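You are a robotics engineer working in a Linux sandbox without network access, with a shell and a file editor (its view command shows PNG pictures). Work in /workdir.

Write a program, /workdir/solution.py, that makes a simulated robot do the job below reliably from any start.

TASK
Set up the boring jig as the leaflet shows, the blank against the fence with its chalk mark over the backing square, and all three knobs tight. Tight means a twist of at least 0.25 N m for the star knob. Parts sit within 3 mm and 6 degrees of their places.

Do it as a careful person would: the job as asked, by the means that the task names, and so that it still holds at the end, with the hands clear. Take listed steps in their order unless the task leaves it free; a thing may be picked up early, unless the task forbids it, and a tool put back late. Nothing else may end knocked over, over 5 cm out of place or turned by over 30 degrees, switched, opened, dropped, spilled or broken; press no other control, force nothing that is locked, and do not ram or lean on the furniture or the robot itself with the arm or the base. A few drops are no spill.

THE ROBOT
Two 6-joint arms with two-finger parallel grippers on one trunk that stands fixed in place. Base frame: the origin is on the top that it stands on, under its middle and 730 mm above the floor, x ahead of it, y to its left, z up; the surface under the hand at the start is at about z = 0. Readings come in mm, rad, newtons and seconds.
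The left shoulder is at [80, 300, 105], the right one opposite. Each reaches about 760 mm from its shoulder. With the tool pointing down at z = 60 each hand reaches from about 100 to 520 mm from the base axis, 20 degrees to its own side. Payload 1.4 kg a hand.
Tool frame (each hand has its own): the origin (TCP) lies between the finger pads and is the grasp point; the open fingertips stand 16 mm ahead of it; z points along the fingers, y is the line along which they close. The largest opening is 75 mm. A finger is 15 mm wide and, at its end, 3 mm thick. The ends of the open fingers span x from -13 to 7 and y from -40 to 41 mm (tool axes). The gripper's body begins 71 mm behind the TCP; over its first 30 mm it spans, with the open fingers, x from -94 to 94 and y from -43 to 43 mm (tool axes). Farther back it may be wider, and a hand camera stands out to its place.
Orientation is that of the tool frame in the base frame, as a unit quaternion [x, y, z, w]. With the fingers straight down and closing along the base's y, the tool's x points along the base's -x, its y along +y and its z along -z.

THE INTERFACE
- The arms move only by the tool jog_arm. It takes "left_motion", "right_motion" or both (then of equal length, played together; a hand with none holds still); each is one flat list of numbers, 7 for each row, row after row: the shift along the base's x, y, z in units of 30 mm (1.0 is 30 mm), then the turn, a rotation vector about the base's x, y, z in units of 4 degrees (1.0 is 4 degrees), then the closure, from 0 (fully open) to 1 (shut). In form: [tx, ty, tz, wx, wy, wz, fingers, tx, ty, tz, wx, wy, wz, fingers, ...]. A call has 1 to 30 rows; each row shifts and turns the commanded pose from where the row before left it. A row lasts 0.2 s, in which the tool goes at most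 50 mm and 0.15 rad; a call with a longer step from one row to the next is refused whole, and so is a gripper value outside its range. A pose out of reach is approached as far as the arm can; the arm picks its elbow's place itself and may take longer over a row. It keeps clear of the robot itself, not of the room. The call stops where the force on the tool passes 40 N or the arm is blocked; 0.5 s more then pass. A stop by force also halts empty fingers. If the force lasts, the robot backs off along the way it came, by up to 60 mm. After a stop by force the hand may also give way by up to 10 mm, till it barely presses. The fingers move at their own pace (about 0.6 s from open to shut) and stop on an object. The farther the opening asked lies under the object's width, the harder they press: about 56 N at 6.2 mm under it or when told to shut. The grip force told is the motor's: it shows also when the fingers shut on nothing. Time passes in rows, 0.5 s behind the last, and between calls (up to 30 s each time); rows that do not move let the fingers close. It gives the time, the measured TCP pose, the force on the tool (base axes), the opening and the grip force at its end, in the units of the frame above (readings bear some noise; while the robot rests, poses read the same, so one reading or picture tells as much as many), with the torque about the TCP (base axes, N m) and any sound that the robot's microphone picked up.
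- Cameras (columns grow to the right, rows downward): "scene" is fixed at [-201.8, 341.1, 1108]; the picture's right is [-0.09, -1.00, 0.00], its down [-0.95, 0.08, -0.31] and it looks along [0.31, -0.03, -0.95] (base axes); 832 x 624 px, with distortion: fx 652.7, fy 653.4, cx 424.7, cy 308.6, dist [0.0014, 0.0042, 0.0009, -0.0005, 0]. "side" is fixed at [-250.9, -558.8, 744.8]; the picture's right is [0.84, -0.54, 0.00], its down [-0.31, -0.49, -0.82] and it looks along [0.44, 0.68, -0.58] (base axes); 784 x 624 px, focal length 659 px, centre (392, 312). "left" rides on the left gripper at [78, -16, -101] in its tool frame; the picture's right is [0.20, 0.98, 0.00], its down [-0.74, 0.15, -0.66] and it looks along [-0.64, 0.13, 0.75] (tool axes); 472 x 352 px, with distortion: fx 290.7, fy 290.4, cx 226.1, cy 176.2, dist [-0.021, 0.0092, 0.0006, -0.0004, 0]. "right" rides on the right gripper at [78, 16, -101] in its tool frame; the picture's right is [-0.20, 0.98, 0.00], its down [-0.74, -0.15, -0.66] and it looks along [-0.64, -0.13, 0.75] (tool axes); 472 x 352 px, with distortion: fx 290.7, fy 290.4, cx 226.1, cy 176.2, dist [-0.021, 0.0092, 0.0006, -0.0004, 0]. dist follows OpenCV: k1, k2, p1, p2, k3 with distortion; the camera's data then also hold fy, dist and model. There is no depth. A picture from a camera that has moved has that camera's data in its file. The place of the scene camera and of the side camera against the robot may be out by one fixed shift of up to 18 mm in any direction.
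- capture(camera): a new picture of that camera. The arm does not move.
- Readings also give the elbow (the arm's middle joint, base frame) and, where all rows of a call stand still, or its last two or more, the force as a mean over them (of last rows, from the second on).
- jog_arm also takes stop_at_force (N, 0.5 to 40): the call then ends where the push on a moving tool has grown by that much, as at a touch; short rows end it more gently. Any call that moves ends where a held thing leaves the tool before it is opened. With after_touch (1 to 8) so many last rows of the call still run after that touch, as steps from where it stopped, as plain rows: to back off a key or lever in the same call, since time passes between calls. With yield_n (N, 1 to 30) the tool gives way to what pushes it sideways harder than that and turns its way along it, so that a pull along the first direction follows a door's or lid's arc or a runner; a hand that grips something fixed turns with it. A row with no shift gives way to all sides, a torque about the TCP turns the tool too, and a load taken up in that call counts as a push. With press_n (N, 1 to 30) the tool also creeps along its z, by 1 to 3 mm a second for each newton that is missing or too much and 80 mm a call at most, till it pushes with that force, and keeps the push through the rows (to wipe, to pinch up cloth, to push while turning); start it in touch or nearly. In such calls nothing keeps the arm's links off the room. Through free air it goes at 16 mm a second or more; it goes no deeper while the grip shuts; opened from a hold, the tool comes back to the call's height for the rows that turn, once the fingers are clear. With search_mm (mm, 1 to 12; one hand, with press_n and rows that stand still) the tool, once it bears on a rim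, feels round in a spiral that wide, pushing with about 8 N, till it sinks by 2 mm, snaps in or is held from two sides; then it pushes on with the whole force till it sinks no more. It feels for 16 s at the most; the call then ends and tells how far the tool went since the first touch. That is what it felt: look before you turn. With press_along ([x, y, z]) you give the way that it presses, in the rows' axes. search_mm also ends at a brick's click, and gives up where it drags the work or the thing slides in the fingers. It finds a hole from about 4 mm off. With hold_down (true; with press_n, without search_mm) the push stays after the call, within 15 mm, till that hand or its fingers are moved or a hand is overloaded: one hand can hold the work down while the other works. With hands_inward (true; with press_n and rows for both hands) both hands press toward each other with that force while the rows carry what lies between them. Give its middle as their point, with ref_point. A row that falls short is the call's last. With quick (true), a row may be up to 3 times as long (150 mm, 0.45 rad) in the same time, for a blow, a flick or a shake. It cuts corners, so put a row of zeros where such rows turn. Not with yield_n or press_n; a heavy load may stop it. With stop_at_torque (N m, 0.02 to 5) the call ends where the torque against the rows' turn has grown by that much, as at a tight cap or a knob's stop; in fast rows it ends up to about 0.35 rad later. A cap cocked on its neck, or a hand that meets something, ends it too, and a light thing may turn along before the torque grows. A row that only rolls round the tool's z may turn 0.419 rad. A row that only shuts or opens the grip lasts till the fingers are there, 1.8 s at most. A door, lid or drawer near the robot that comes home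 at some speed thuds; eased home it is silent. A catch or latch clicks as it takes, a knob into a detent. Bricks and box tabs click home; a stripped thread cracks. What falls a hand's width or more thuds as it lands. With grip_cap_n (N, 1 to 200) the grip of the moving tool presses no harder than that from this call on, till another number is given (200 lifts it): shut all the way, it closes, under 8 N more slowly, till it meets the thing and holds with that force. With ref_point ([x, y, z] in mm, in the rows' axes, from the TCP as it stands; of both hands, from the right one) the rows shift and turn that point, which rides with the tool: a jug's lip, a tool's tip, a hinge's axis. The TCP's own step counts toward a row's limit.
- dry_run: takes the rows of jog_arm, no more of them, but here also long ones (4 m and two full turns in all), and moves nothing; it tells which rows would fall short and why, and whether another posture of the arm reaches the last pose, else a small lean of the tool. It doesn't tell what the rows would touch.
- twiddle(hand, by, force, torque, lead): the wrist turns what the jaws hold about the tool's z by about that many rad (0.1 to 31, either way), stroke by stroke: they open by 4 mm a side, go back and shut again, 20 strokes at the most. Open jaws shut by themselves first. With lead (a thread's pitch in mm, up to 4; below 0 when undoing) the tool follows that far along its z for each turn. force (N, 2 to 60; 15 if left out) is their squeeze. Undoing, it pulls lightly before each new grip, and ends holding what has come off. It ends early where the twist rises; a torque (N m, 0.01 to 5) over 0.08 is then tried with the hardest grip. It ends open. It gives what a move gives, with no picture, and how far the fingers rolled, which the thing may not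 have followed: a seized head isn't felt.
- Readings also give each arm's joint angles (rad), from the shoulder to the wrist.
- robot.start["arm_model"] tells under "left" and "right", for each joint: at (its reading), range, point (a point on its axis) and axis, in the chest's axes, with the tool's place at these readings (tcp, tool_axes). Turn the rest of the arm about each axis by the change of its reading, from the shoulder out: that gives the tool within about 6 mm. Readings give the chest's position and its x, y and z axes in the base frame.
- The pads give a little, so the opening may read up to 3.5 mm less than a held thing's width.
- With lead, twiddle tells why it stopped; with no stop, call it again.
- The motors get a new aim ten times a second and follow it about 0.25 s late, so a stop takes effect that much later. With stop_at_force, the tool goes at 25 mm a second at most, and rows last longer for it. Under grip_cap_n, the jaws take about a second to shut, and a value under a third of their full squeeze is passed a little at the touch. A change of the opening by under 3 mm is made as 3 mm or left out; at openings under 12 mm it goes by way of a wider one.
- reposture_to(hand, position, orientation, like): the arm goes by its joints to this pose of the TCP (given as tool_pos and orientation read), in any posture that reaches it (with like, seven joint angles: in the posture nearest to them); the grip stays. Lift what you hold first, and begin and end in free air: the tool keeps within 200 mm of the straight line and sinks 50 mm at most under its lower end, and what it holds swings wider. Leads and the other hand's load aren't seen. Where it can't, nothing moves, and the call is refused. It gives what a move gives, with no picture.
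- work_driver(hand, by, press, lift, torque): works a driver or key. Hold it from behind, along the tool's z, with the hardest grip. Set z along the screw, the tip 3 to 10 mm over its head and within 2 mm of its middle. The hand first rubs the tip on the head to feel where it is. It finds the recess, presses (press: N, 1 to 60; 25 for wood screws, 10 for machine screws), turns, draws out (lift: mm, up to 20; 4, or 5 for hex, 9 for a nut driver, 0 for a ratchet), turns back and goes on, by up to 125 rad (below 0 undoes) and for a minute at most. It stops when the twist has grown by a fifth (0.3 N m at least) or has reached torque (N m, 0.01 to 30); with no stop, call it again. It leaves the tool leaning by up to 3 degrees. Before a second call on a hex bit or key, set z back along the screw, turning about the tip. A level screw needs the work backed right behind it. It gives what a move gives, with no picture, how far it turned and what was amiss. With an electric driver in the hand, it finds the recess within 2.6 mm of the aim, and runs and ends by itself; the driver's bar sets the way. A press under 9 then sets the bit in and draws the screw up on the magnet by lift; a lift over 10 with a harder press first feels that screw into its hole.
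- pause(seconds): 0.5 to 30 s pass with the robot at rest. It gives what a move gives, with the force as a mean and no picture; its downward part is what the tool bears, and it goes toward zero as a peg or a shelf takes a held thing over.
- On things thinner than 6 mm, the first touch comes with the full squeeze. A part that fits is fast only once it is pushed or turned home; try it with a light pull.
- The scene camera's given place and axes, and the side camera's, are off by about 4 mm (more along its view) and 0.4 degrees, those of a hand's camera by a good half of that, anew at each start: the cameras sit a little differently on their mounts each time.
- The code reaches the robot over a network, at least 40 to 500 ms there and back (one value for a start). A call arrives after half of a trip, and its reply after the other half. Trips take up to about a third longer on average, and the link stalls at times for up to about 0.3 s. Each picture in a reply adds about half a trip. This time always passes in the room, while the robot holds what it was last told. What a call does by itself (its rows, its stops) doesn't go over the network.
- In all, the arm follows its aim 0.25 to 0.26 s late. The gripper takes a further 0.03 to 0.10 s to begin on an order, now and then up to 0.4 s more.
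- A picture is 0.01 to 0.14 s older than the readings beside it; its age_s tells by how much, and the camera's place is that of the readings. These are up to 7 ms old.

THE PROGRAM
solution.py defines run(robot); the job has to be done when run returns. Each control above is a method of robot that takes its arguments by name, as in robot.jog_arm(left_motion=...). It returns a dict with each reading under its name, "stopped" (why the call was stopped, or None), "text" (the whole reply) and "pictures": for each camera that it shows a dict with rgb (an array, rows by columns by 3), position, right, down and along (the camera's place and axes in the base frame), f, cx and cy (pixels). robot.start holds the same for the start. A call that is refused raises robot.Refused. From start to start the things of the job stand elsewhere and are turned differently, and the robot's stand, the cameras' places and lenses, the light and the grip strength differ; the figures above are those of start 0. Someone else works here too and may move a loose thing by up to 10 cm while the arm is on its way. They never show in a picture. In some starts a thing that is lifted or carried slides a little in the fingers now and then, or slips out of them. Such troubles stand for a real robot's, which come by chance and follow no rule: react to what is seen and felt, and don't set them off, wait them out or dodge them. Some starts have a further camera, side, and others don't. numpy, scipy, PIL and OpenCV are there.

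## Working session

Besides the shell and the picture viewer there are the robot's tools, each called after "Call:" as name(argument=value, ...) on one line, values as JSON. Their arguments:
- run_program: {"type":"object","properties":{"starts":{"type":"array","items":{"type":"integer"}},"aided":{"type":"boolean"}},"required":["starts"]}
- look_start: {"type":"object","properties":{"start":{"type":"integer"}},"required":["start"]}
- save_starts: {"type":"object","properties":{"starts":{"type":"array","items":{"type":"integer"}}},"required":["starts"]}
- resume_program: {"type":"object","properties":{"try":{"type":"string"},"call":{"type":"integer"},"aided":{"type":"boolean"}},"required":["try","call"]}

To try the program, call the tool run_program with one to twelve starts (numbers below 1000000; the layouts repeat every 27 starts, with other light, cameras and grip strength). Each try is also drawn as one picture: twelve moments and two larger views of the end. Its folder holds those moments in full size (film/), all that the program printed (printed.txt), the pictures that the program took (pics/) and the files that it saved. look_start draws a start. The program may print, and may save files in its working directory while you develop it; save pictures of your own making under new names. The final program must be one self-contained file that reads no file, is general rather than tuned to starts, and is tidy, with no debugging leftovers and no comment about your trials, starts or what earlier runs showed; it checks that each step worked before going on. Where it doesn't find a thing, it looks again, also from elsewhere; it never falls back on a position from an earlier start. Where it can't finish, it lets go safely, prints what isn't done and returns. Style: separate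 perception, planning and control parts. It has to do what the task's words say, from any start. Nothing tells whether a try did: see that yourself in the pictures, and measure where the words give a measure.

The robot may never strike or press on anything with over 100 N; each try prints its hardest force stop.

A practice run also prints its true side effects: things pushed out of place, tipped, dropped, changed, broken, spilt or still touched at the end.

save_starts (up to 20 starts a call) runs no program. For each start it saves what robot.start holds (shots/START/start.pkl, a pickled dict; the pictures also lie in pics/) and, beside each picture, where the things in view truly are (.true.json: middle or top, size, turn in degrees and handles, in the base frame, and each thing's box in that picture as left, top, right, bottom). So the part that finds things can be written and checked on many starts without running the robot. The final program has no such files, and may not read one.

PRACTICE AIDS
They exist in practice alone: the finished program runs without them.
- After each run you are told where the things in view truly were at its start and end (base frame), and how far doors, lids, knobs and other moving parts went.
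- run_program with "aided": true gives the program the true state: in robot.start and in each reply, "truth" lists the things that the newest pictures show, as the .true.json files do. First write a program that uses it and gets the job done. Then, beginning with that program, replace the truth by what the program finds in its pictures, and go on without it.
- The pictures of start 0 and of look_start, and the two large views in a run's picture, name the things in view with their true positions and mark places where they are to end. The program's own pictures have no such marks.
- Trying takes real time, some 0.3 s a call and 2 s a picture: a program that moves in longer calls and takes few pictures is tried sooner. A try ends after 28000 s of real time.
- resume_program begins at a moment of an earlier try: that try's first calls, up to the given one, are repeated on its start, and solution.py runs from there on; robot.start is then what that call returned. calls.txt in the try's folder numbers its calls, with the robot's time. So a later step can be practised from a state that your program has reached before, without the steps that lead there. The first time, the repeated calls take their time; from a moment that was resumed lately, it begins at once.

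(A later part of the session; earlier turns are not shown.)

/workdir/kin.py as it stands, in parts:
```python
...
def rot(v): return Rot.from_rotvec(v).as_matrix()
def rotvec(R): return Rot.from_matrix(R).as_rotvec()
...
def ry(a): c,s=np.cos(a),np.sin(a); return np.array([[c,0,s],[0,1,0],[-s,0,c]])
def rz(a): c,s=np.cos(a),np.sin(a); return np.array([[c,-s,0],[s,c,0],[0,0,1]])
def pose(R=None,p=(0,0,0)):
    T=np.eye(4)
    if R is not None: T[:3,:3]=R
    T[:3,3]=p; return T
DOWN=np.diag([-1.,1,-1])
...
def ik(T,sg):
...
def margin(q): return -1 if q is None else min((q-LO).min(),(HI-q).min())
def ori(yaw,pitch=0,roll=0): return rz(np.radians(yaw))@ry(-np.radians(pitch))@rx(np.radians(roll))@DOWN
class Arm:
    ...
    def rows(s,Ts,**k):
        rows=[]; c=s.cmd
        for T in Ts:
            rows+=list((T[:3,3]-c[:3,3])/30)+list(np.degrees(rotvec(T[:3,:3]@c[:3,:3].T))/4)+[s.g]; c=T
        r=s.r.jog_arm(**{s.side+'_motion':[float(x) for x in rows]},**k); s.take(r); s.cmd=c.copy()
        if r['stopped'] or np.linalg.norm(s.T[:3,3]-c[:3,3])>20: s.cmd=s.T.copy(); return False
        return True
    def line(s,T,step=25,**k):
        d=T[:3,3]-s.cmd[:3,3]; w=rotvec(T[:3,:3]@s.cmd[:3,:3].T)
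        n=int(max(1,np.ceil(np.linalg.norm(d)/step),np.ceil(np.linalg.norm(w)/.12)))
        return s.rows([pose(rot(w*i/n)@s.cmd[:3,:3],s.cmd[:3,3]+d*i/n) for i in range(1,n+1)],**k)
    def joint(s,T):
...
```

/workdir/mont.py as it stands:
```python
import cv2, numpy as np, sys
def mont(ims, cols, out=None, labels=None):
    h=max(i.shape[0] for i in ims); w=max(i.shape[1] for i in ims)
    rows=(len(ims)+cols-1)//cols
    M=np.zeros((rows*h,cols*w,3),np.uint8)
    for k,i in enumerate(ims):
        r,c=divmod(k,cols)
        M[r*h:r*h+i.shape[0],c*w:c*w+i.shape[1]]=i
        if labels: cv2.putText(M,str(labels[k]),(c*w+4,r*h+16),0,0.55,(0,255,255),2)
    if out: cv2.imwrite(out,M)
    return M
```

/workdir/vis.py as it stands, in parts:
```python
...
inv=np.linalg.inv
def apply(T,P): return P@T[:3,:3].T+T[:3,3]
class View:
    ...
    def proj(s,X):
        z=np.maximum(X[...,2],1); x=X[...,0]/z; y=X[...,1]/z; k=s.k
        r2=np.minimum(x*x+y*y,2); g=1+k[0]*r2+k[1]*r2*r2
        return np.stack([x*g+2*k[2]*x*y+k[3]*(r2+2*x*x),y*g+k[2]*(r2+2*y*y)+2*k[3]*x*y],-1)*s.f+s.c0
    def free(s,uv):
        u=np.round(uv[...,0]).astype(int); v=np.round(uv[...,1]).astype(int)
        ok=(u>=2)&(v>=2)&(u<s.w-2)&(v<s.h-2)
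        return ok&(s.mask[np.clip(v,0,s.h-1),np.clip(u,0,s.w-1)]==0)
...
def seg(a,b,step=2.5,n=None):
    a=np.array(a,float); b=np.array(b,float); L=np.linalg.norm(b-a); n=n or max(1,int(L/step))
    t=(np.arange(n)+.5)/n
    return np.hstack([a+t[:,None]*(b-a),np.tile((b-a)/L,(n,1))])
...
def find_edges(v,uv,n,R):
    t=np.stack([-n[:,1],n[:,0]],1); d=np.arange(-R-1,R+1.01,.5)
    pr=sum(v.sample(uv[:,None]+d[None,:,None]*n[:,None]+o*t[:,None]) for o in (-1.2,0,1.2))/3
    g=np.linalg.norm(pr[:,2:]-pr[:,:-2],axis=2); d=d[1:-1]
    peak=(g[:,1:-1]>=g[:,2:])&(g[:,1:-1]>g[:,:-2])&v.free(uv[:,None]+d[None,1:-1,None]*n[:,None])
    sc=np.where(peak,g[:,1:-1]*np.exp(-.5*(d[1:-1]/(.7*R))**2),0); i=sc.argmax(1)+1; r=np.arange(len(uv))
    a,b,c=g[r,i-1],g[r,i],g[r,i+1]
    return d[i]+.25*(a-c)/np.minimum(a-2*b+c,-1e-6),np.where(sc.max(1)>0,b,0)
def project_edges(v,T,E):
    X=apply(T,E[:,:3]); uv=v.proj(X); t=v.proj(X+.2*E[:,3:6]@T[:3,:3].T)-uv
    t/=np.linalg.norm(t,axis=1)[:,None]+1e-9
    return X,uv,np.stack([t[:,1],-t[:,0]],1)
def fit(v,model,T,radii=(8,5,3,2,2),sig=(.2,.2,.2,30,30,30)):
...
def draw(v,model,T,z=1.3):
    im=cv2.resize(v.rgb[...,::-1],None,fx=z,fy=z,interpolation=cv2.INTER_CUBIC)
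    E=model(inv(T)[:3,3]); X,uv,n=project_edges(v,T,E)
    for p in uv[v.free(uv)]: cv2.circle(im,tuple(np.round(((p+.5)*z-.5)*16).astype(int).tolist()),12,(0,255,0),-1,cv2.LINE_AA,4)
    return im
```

View /workdir/v/a.png

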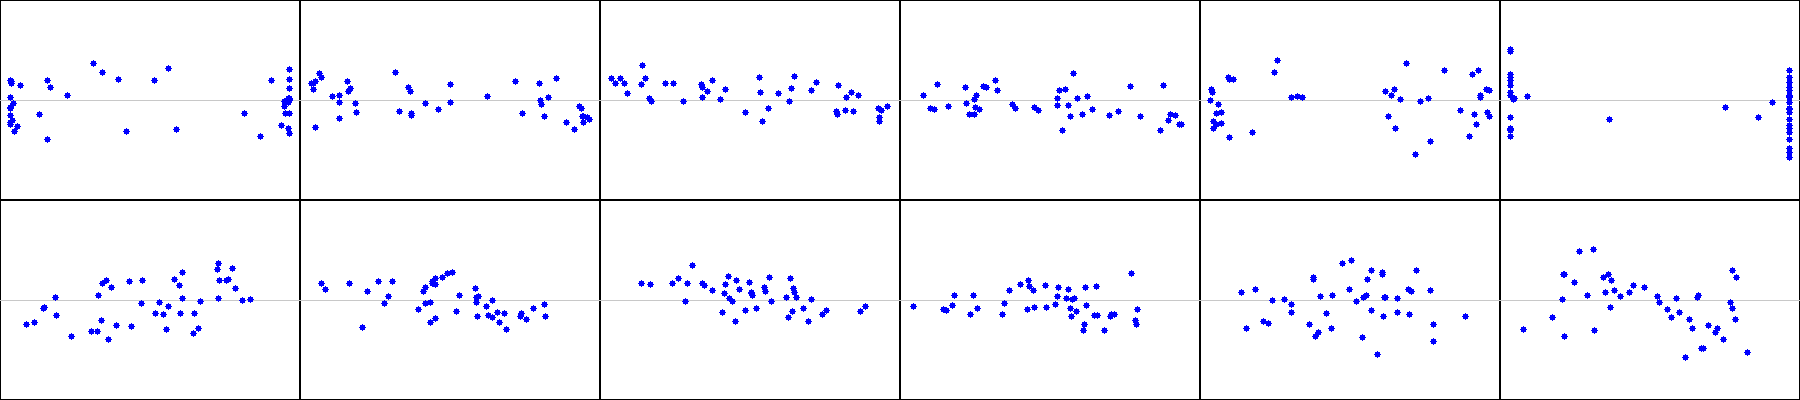

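```bash
cd /workdir
cat kin.py > solution.py; cat >> solution.py <<'E'
def run(robot):
    log=open('log.txt','w')
    L=Arm(robot,'left'); R=Arm(robot,'right'); out=[]
    def shot(a,tag): out.append(dict(a.shot(),tag=tag))
    def travel(a,T):
        up=lambda T: pose(T[:3,:3],[T[0,3],T[1,3],max(T[2,3],105)])
        if margin(ik(up(T),a.sg))<.02 or margin(ik(T,a.sg))<.02: print('skip',T[:3,3],file=log); return False
        if a.cmd[2,3]<104: a.line(up(a.cmd))
        a.joint(up(T))
        if T[2,3]<104: a.line(T)
        return True
    travel(L,pose(ori(0,-10),(240,250,130)))
    travel(R,pose(ori(0,0),(300,-120,150)))
    for g in (0,.2,.4,.6,.8,1):
        for a in (L,R):
            a.g=g; a.rows([a.cmd]*3); shot(a,'grip'); print(g,a.last[a.side+'_opening'],a.last[a.side+'_grip_force'],file=log)
    for a in (L,R): a.g=0; a.rows([a.cmd])
    for a,tag,p in ((R,'blank',(174,-65,22)),(R,'heel',(366,-25,26)),(R,'bar',(313,-133,14)),(R,'park',(300,-350,60)),(L,'square',(104,86,12)),(L,'fence',(423,160,30)),(L,'knob',(464,446,24)),(L,'pegknob',(289,468,39)),(L,'washer',(335,527,26)),(L,'pin',(281,604,36))):
        az=np.degrees(np.arctan2(p[1]-300*a.sg,p[0]-60))
        for dy,h in ((-50,35),(0,60),(50,35)) if tag!='park' else ((0,60),):
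            for pitch in (0,10,20):
                T=pose(rz(np.radians(az))@ry(-np.radians(pitch))@rz(np.radians(dy))@DOWN,np.array(p)+[0,0,h])
                if margin(ik(pose(T[:3,:3],[p[0],p[1],110]),a.sg))>.03: break
            if travel(a,T): shot(a,tag)
    pickle.dump(out,open('caps.pkl','wb'))
E
```

```text
(no output)
```

Call:
run_program(starts=[12])

```text
start 12: the program ran to its end; ended at 184 s after 138 calls; force stops 0; side effects: none; picture: runs/006_start12/film.png
truly, at the start (base frame, mm): backing square middle [104.0, 86.0, 6.0], turned 21.0 degrees; beech fence middle [423.0, 250.0, 15.0], turned -90.0 degrees; washer middle [335.0, 527.0, 25.0], turned -90.0 degrees; stop pin middle [481.0, 288.0, 18.0], turned 86.0 degrees; washer middle [285.0, 527.0, 25.0], turned -90.0 degrees; stop pin middle [281.0, 604.0, 18.0], turned 111.0 degrees; opener blank middle [174.0, -65.0, 11.0], turned -14.0 degrees; heel block middle [366.0, -25.0, 13.0], turned -144.0 degrees; clamp bar middle [313.0, -133.0, 7.0], turned -100.0 degrees; star knob middle [484.0, 522.0, 12.0], turned 124.0 degrees; star knob middle [464.0, 446.0, 12.0], turned -141.0 degrees; star knob middle [289.0, 468.0, 27.0], turned -113.0 degrees; cross screwdriver middle [338.0, -225.0, 15.0], turned 0.0 degrees; stop holder middle [208.0, 485.0, 10.0], turned -90.0 degrees; screw block middle [463.0, -420.0, 11.0], turned -90.0 degrees; cast opener middle [258.0, -315.0, 17.0], turned 0.0 degrees
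truly, at the end (base frame, mm): backing square middle [104.0, 86.0, 6.0], turned 21.0 degrees; beech fence middle [423.0, 250.0, 15.0], turned -90.0 degrees; washer middle [335.0, 527.0, 25.0], turned -90.0 degrees; stop pin middle [481.0, 288.0, 18.0], turned 86.0 degrees; washer middle [285.0, 527.0, 25.0], turned -90.0 degrees; stop pin middle [281.0, 604.0, 18.0], turned 111.0 degrees; opener blank middle [174.0, -65.0, 11.0], turned -14.0 degrees; heel block middle [366.0, -25.0, 13.0], turned -144.0 degrees; clamp bar middle [313.0, -133.0, 7.0], turned -100.0 degrees; star knob middle [484.0, 522.0, 12.0], turned 124.0 degrees; star knob middle [464.0, 446.0, 12.0], turned -141.0 degrees; star knob middle [289.0, 468.0, 27.0], turned -113.0 degrees; cast opener middle [258.0, -315.0, 17.0], turned 0.0 degrees; knob board middle [343.0, 495.0, 14.0], turned -90.0 degrees; stop holder middle [208.0, 485.0, 10.0], turned -90.0 degrees; cross screwdriver middle [338.0, -225.0, 15.0], turned 0.0 degrees
```

```bash
cd /workdir; cat runs/006_start12/log.txt; python3 -c "
from mont import *
import pickle
C=pickle.load(open('runs/006_start12/caps.pkl','rb'))
mont([cv2.resize(C[k]['rgb'][...,::-1],None,fx=1.3,fy=1.3,interpolation=cv2.INTER_CUBIC) for k in (0,4,10,1,5,11)],3,'v/a.png')
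C=[c for c in C[12:] if c['tag']!='park']
mont([cv2.resize(c['rgb'][60:240,110:330,::-1],None,fx=1.4,fy=1.4,interpolation=cv2.INTER_CUBIC) for c in C],6,'v/b.png',[c['tag'] for c in C])
"
```

```text
0 74.9 0.2
0 74.9 0.1
0.2 59.8 0.0
0.2 59.8 0.1
0.4 45.1 0.1
0.4 45.1 0.1
0.6 30.1 0.0
0.6 30.1 0.0
0.8 15.0 0.2
0.8 15.0 0.1
1 0.0 40.9
1 0.0 41.4
```

View /workdir/v/a.png

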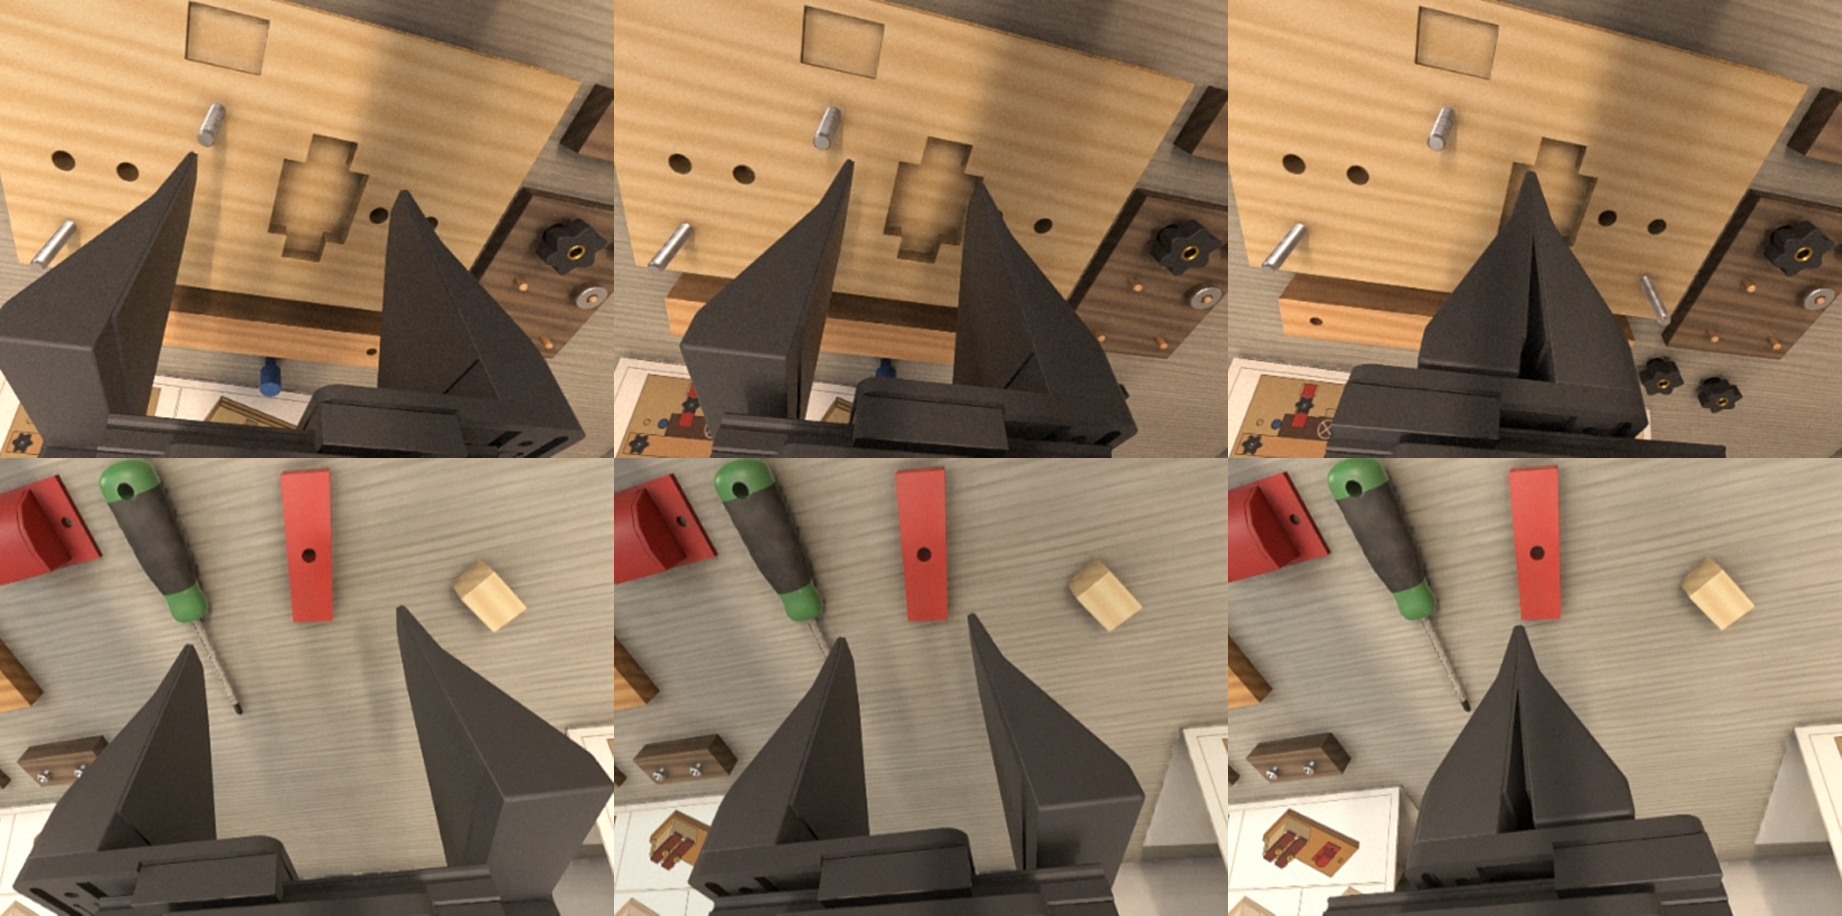

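View /workdir/v/b.png

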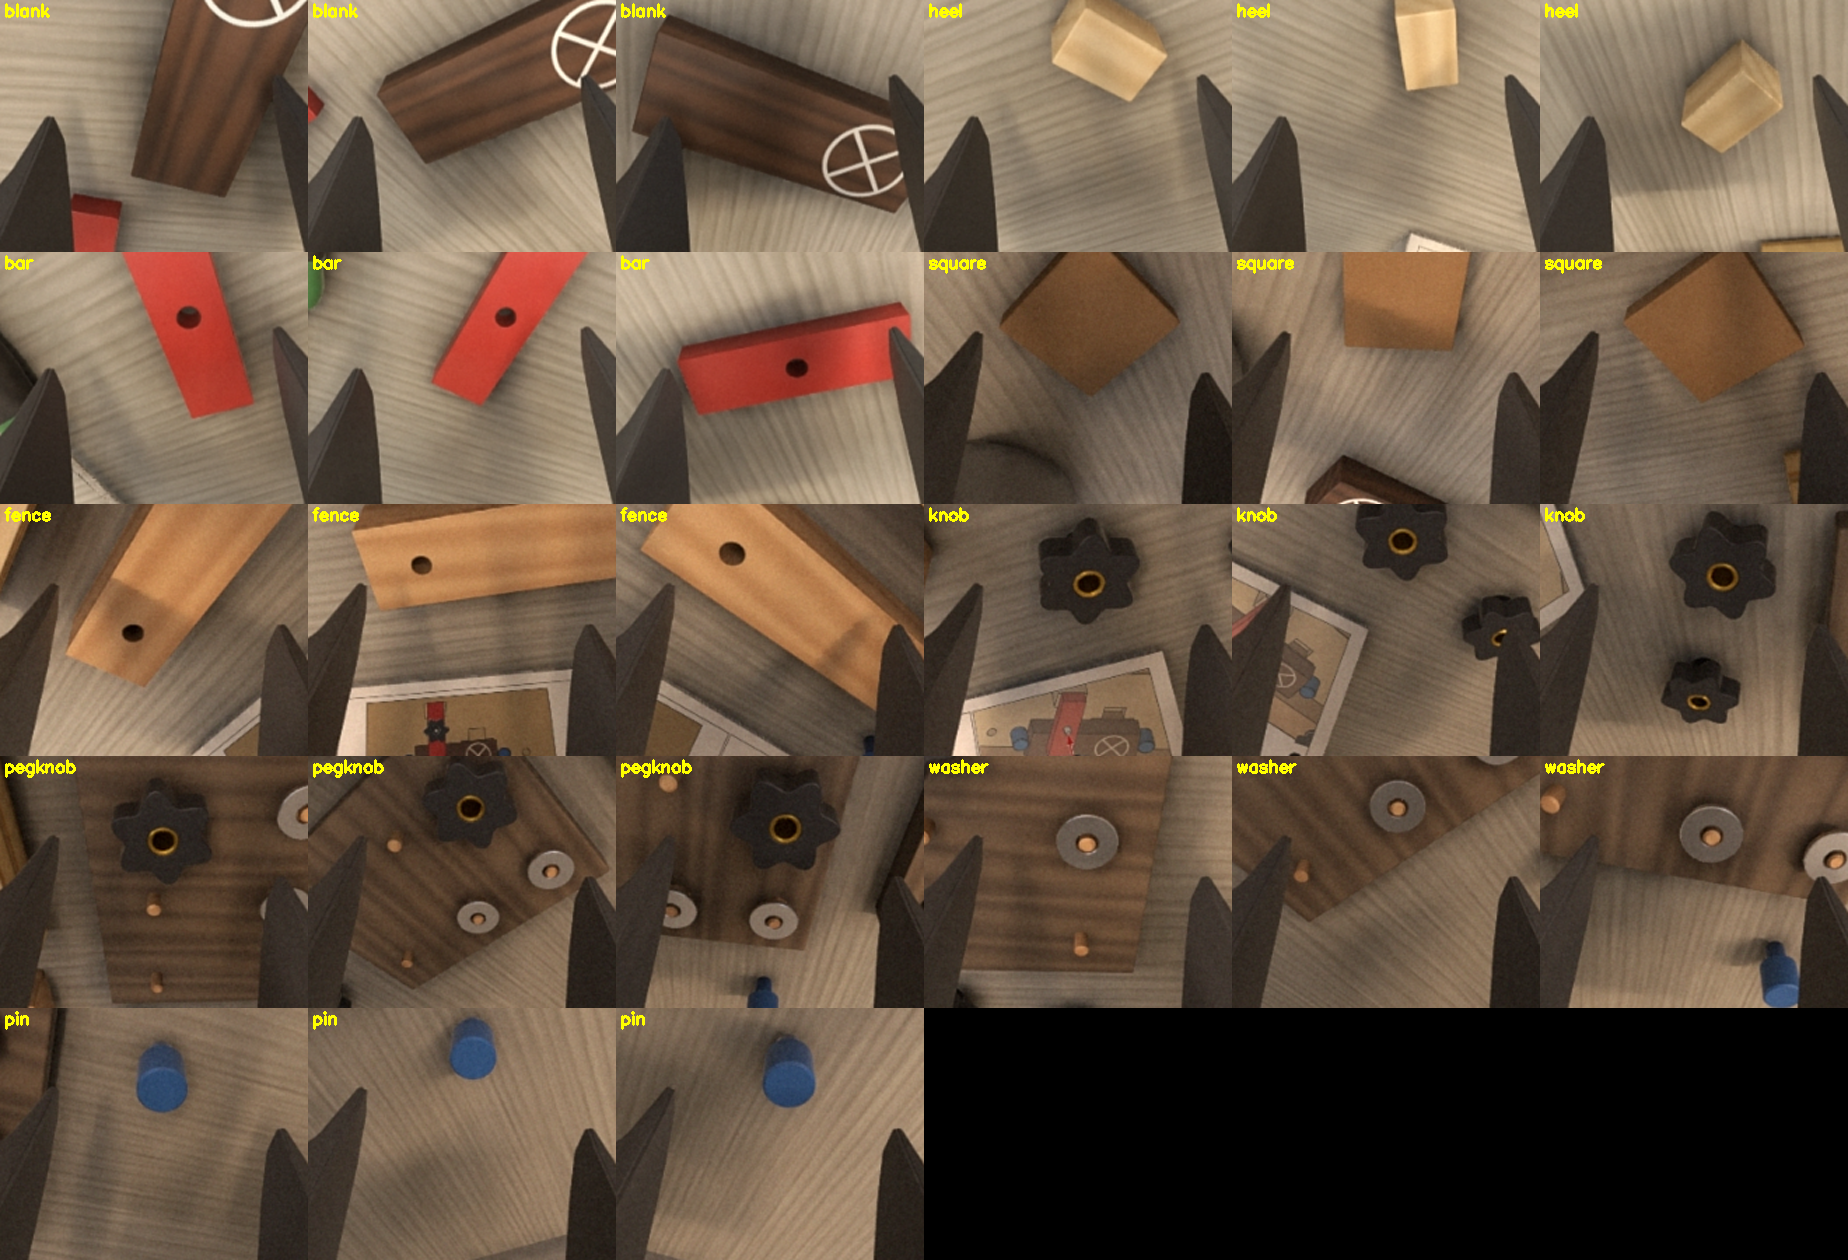

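```bash
cd /workdir; python3 -c "
from mont import *
import pickle
C=pickle.load(open('runs/006_start12/caps.pkl','rb'))
ims=[]
for k in (1,5,9,11):
    im=C[k]['rgb'][...,::-1].astype(float); im=(np.clip(im/170,0,1)**.8*255).astype(np.uint8)
    z=2; im=cv2.resize(im,None,fx=z,fy=z,interpolation=cv2.INTER_CUBIC)[200:]
    for u in range(0,472,50): cv2.line(im,(u*z,0),(u*z,8),(0,0,255)); cv2.putText(im,str(u),(u*z+2,20),0,.45,(0,0,255))
    for v in range(100,352,50):
        cv2.putText(im,str(v),(2,v*z-200+12),0,.45,(0,0,255))
        for u in range(0,472,50): cv2.drawMarker(im,(u*z,v*z-200),(0,0,255),0,7)
    ims.append(im)
mont(ims,2,'v/a.png')
"
```

```text
(no output)
```

View /workdir/v/a.png

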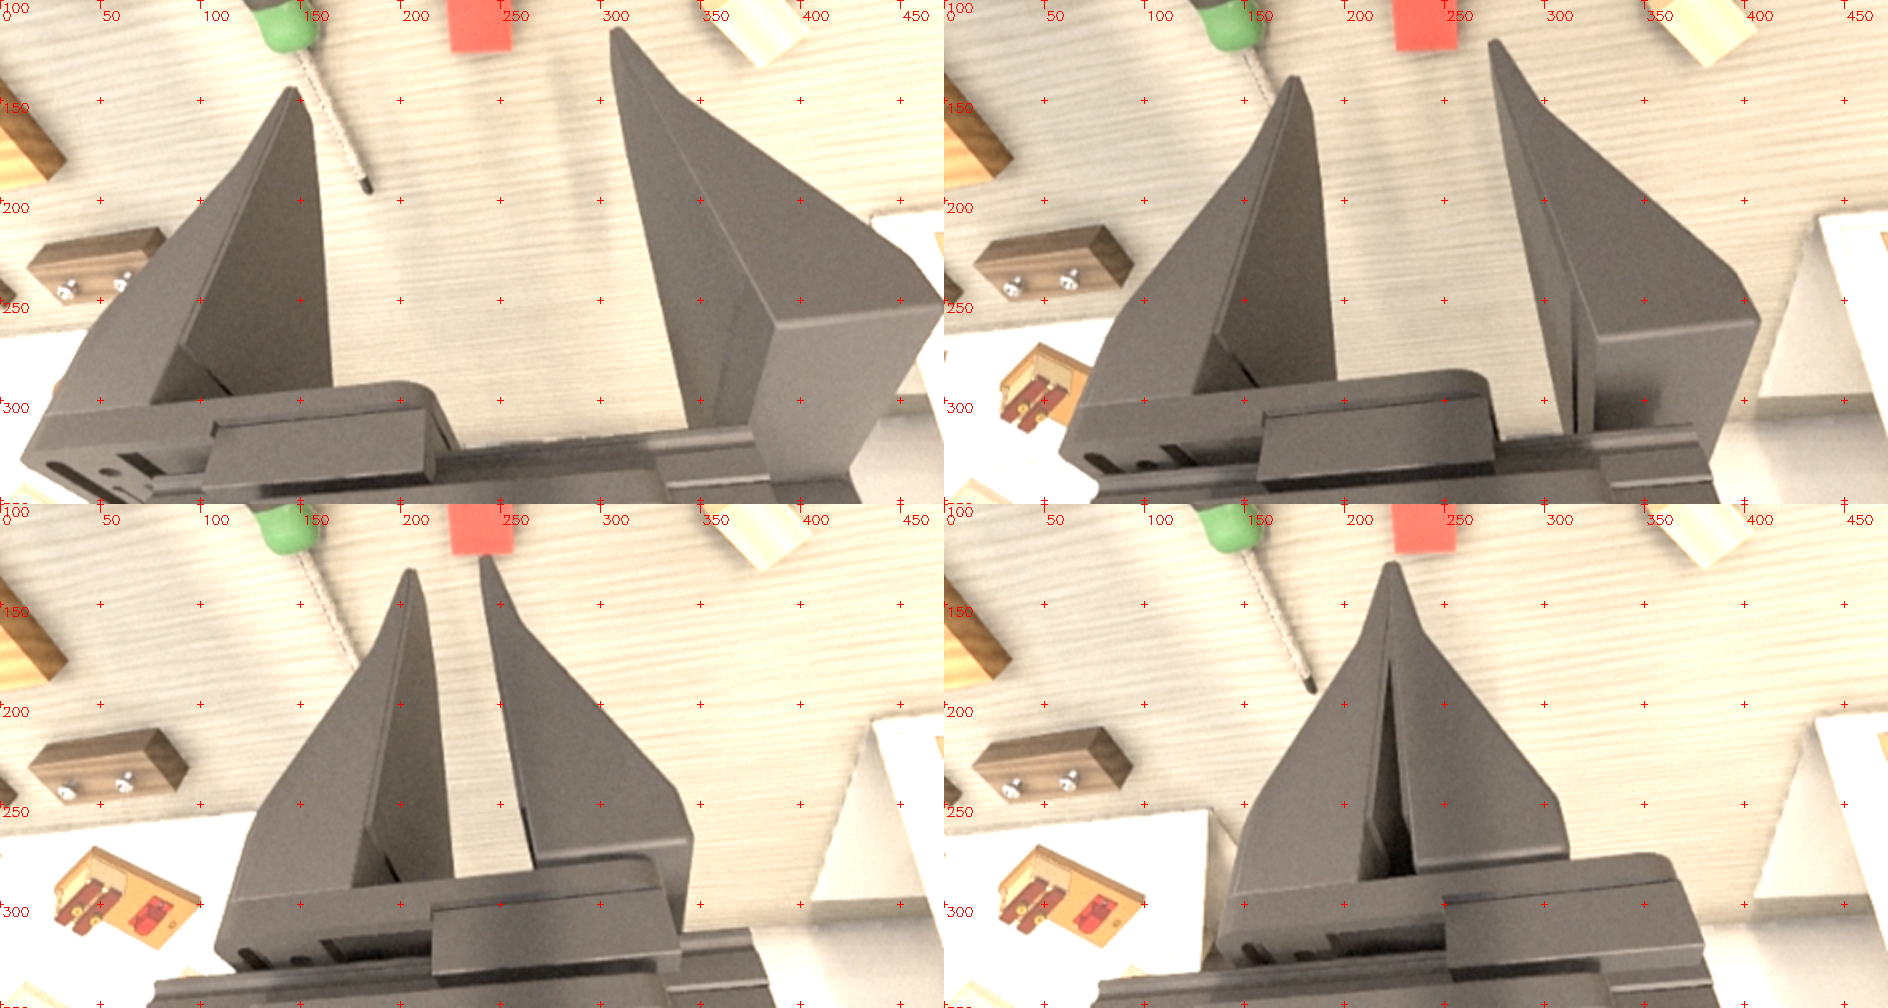

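```bash
cd /workdir; cat > fin1.py <<'E'
from vis import *
from scipy.optimize import least_squares
np.set_printoptions(linewidth=200,suppress=True,precision=2)
C=pickle.load(open('runs/006_start12/caps.pkl','rb'))
V=[View(C[k]) for k in (1,5,9,11)]; op=[74.9,45.1,15,0]
X=inv(C[1]['T'])@V[0].T; print(X)
P=dict(A=(1,[(309.5,114),(276.5,120),(245,126),(226.5,129.5)]),Ai=(1,[(305.5,115.5),(272.5,121),(240,126.5)]),B=(1,[(340,147),(299.5,152),(261.5,159.5),(239.5,164)]),
C=(1,[(455,229),(396.5,237),(339,242),(307,246.5)]),D=(1,[(472,251),(408,259.5),(346.5,266),(313,272)]),E=(1,[(389,262.5),(327.5,270),(269,276),(236.5,281)]),
lA=(-1,[(143.5,144),(172.5,138),(202,133),(220,131)]),lB=(-1,[(120,181),(153,174),(185,168),(207,164)]),lC=(-1,[(47,263),(92,256),(133,250),(157,247)]),lD=(-1,[(23,308),(67,303),(115,298),(144,295)]),
F=(-1,[(156,162.5),(184,157.5),(211.5,149)]),K1=(-1,[(10,330),(57,326.5),(107,321.5),(136.5,318.5)]),K2=(-1,[(210,292),(267,286),(324,276.5),(360.5,275.5)]),N=(-1,[(90,273),(135,267),(183,261),(211,258)]))
for k,(s,uv) in P.items():
    f=lambda p: np.concatenate([V[0].proj(apply(inv(X),p+[0,s*o/2,0]))-np.array(u)+.25 for o,u in zip(op,uv)])
    r=least_squares(f,np.zeros(3)); print(k,r.x,np.abs(r.fun).max())
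# back-edge points on the pad plane y=0
def onplane(uv,y):
    d=X[:3,:3]@np.r_[cv2.undistortPoints(np.array([[uv]],float),np.array([[290.7,0,226.1],[0,290.4,176.2],[0,0,1]]),V[0].k)[0,0],1]; return X[:3,3]+d*(y-X[1,3])/d[1]
for uv in [(149,144),(156,162.5),(166.5,292.5),(90,273),(125,185)]: print(uv,onplane(uv,-37.45))
E
python3 fin1.py
```

```text
[[ -0.2   -0.74  -0.64  78.57]
 [  0.98  -0.15  -0.13  16.09]
 [ -0.    -0.66   0.76 -99.97]
 [  0.     0.     0.     1.  ]]
A [ 8.57  2.34 15.73] 1.3961733047666485
Ai [ 7.83  0.61 16.86] 0.3316934648657224
B [  9.32   7.5  -11.83] 1.5612142534460531
C [  8.9   24.79 -52.78] 2.041765010431334
D [  8.81  24.68 -59.85] 1.8680071723618994
E [  9.84   5.03 -60.79] 1.9538540476950743
lA [ 8.38 -1.83 16.23] 1.269899945149831
lB [ 8.19 -7.03 -8.24] 2.5331142045929766
lC [  9.83 -19.71 -47.23] 2.1954165793226252
lD [  8.37 -21.9  -61.47] 1.8550162069172558
F [-4.8  -0.86 19.07] 2.4834924395527764
K1 [  7.73 -22.77 -67.44] 1.5559759676987568
K2 [  8.8   34.64 -62.49] 3.075726994916465
N [  9.45  -2.98 -52.95] 1.4235005164188408
(149, 144) [  6.31 -37.45  18.37]
(156, 162.5) [ -4.19 -37.45  16.7 ]
(166.5, 292.5) [-42.91 -37.45 -33.31]
(90, 273) [ 12.61 -37.45 -55.39]
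(125, 185) [ 12.06 -37.45 -17.51]
```

```bash
cd /workdir; cat > fin2.py <<'E'
from vis import *
from mont import mont
np.set_printoptions(linewidth=200,suppress=True,precision=2)
C=pickle.load(open('runs/006_start12/caps.pkl','rb'))
groups=[]
for side in ('left','right'):
    groups.append([(View(c),inv(c['T'])@View(c).T,c['opening'],1 if side=='left' else -1) for c in C[:10] if c['side']==side])
for s in range(40):
    d=pickle.load(open('shots/%d/start.pkl'%s,'rb'))
    for side in ('left','right'):
        v=View(d['pictures'][side]); T=pose(Rot.from_quat(d[side+'_orientation']).as_matrix(),d[side+'_tool_pos'])
        groups.append([(v,inv(T)@v.T,d[side+'_opening'],1 if side=='left' else -1)])
one=np.array([(8,.4,16.5),(8.3,2.3,16),(8.7,7.3,-10),(9,23,-51),(-4.5,.5,17),(-43,1,-33)],float)
G0=np.array([one,one]); G=G0.copy()
def model(G,op,sg):
    S=[]
    for k,s in enumerate((-sg,sg)):   # k=0: finger on the camera's side
        P=G[k]*[1,s,1]+[0,s*op/2,0]
        def part(a,b,n,lo=.12,hi=.88): S.append(seg(P[a]+(P[b]-P[a])*lo,P[a]+(P[b]-P[a])*hi,n=n))
        part(1,2,12); part(2,3,20); part(0,1,3,.3,.7)
        if k==1 or op>55: part(4,5,20,.06,.8); part(0,4,6,.25,.8)
    return np.vstack(S)
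Ds=[np.eye(4) for g in groups]
for it in range(10):
    A=np.eye(36)*.3**2/2**2; b=(G0-G).ravel()*.3**2/2**2; sc=[]
    for gi,g in enumerate(groups):
        Js=[];Jg=[];rs=[]
        for v,X,op,sg in g:
            T=inv(X)@Ds[gi]; E=model(G,op,sg)
            if it==0 and len(g)==1:
                Ds[gi]=X@fit(v,lambda e:E,T,(12,9,6),(.004/.3,)*3+(2/.3,)*3)['T']; T=inv(X)@Ds[gi]
            _,uv,n=project_edges(v,T,E); R=8 if it<2 else 4 if it<5 else 2.5
            d,gr=find_edges(v,uv,n,R); w=np.sqrt(gr**2/(gr**2+.03**2)/(1+(d/(.25*R))**2)**2)*v.free(uv); sc.append((w**2).mean())
            f=lambda G,T:(v.proj(apply(T,model(G,op,sg)[:,:3]))*n).sum(1); f0=f(G,T)
            Jg.append(np.stack([(f(G+e.reshape(G.shape),T)-f0)/.01 for e in np.eye(36)*.01],1)*w[:,None])
            Js.append(np.stack([(f(G,T@pose(rot(e[:3]),e[3:]))-f0)/1e-4 for e in np.eye(6)*1e-4],1)*w[:,None]); rs.append(d*w)
        Js=np.vstack(Js);Jg=np.vstack(Jg);rs=np.concatenate(rs); X=g[0][1]
        # prior is on the camera's own shift/turn
        pr=lambda D:(lambda M:np.r_[rotvec(M[:3,:3])/.004,M[:3,3]/2.]*.3)(inv(X)@D@X)
        p0=pr(Ds[gi]); Jp=np.stack([(pr(Ds[gi]@pose(rot(e[:3]),e[3:]))-p0)/1e-4 for e in np.eye(6)*1e-4],1)
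        Js=np.vstack([Js,Jp]); Jg=np.vstack([Jg,np.zeros((6,36))]); rs=np.r_[rs,-p0]
        x=np.linalg.lstsq(Js,rs,rcond=None)[0]; Ds[gi]=Ds[gi]@pose(rot(x[:3]),x[3:]); g[0][0].keep=(Js,Jg)
        Q=np.linalg.qr(Js)[0]; Jq=Jg-Q@(Q.T@Jg); A+=Jq.T@Jq; b+=Jq.T@rs
    dx=np.linalg.solve(A,b); G=G+dx.reshape(G.shape)
    for gi,g in enumerate(groups):
        Js,Jg=g[0][0].keep; x=np.linalg.lstsq(Js,-Jg@dx,rcond=None)[0]; Ds[gi]=Ds[gi]@pose(rot(x[:3]),x[3:])
    print(it,np.mean(sc),np.min(sc))
print(G)
he=np.array([(lambda M:np.r_[np.degrees(rotvec(M[:3,:3])),M[:3,3]])(inv(g[0][1])@inv(D)@g[0][1]) for g,D in zip(groups,Ds)])
print(he[0],he[2+24],he[2+78],he.mean(0),he.std(0))
Xt=np.array([(inv(D)@g[0][1])[:3,3]*[1,g[0][3],1] for g,D in zip(groups,Ds)]); Xg=np.array([g[0][1][:3,3]*[1,g[0][3],1] for g in groups])
print('true cam',Xt.mean(0),Xt.std(0),'given',Xg.mean(0),Xg.std(0))
mont([draw(v,lambda e:model(G,op,sg),inv(X)@Ds[gi],1.3) for gi in (0,1,5,20,33,50) for v,X,op,sg in groups[gi][-2:][:1]],3,'v/a.png')
E
python3 fin2.py
```

```text
0 0.7840576765051861 0.22856743197404336
1 0.8687208460378956 0.4249524763566
2 0.8411893119950543 0.42471259931361166
3 0.8535011748608371 0.4377952799575545
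4 0.8579789527826261 0.4367787812454084
5 0.8047916864670918 0.38354414958339506
6 0.8093451397274739 0.3838676121298159
7 0.8127744270202367 0.3905994215716643
8 0.8134031141150955 0.40271966100034284
9 0.8141968822500213 0.3998024072395269
[[[  5.86  -0.12  16.29]
  [  6.48   2.59  16.71]
  [  6.91   7.36 -11.51]
  [  7.03  23.64 -50.74]
  [ -8.06  -0.31  13.6 ]
  [-44.91   1.55 -31.4 ]]

 [[  5.67   0.43  16.61]
  [  6.83   2.74  16.14]
  [  6.81   7.52 -10.98]
  [  6.94  23.86 -50.65]
  [ -5.58  -0.09  15.35]
  [-45.57   1.7  -30.72]]]
[ 0.09 -0.   -0.16 -1.5   0.06  0.09] [ 0.16 -0.1  -0.1  -1.26  0.28  0.01] [-0.1   0.33  0.09  2.57  1.43 -0.1 ] [ 0.01  0.08  0.03 -0.2  -0.24 -0.17] [0.16 0.14 0.14 1.34 1.39 2.76]
true cam [  78.44  -16.25 -100.03] [2.24 1.34 2.04] given [  78.14  -16.23 -100.06] [0.3  0.29 0.32]
```

View /workdir/v/a.png

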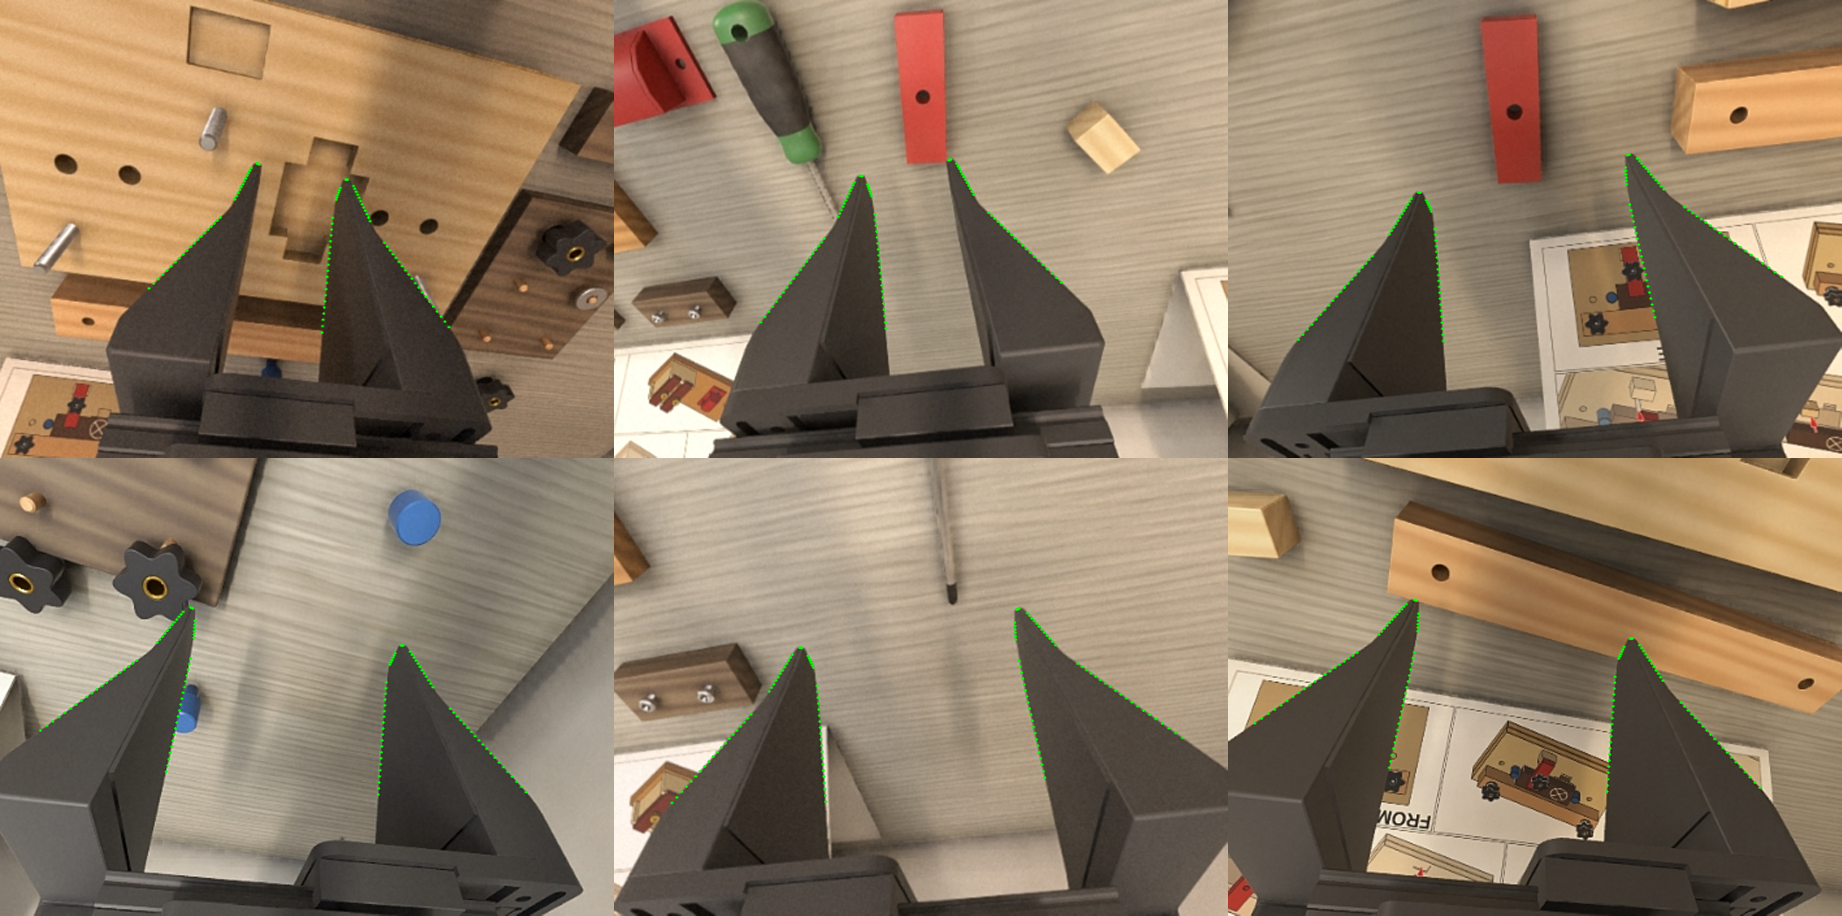

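```bash
cd /workdir
python3 -c "
from mont import *
import pickle,json
from vis import *
ims=[];lab=[]
for s in range(40):
    d=pickle.load(open('shots/%d/start.pkl'%s,'rb'))
    for t in json.load(open('shots/%d/pics/000_left.true.json'%s))['things']:
        if 'box' in t and t['name'] in('star knob','stop pin','washer'):
            b=t['box']; u=(b[0]+b[2])//2; v=(b[1]+b[3])//2
            im=cv2.getRectSubPix(d['pictures']['left']['rgb'][...,::-1].copy(),(76,76),(u,v))
            ims.append((np.clip(cv2.resize(im,None,fx=3,fy=3,interpolation=cv2.INTER_CUBIC)/200,0,1)**.7*255).astype(np.uint8)[::-1,::-1].copy()); lab.append('%d T%d'%(s,t['tilt']))
C=pickle.load(open('runs/005_start12/caps.pkl','rb'))
for c in C:
    v=View(c)
    for p in ((464,446,12),(281,604,18),(481,288,18),(285,527,22)):
        X=apply(inv(v.T),np.array(p,float)); uv=v.proj(X); el=np.degrees(np.arctan2(v.T[2,3]-p[2],np.linalg.norm(v.T[:2,3]-p[:2])))
        if 20<uv[0]<450 and 20<uv[1]<290 and el<42 and X[2]<400:
            im=cv2.getRectSubPix(c['rgb'][...,::-1].copy(),(57,57),tuple(uv))
            if im.mean()>80: ims.append((np.clip(cv2.resize(im,None,fx=4,fy=4,interpolation=cv2.INTER_CUBIC)/200,0,1)**.7*255).astype(np.uint8)[::-1,::-1].copy()); lab.append('el%d'%el)
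print(len(ims)); mont(ims[:48],8,'v/a.png',lab)
"
```

```text
143
```

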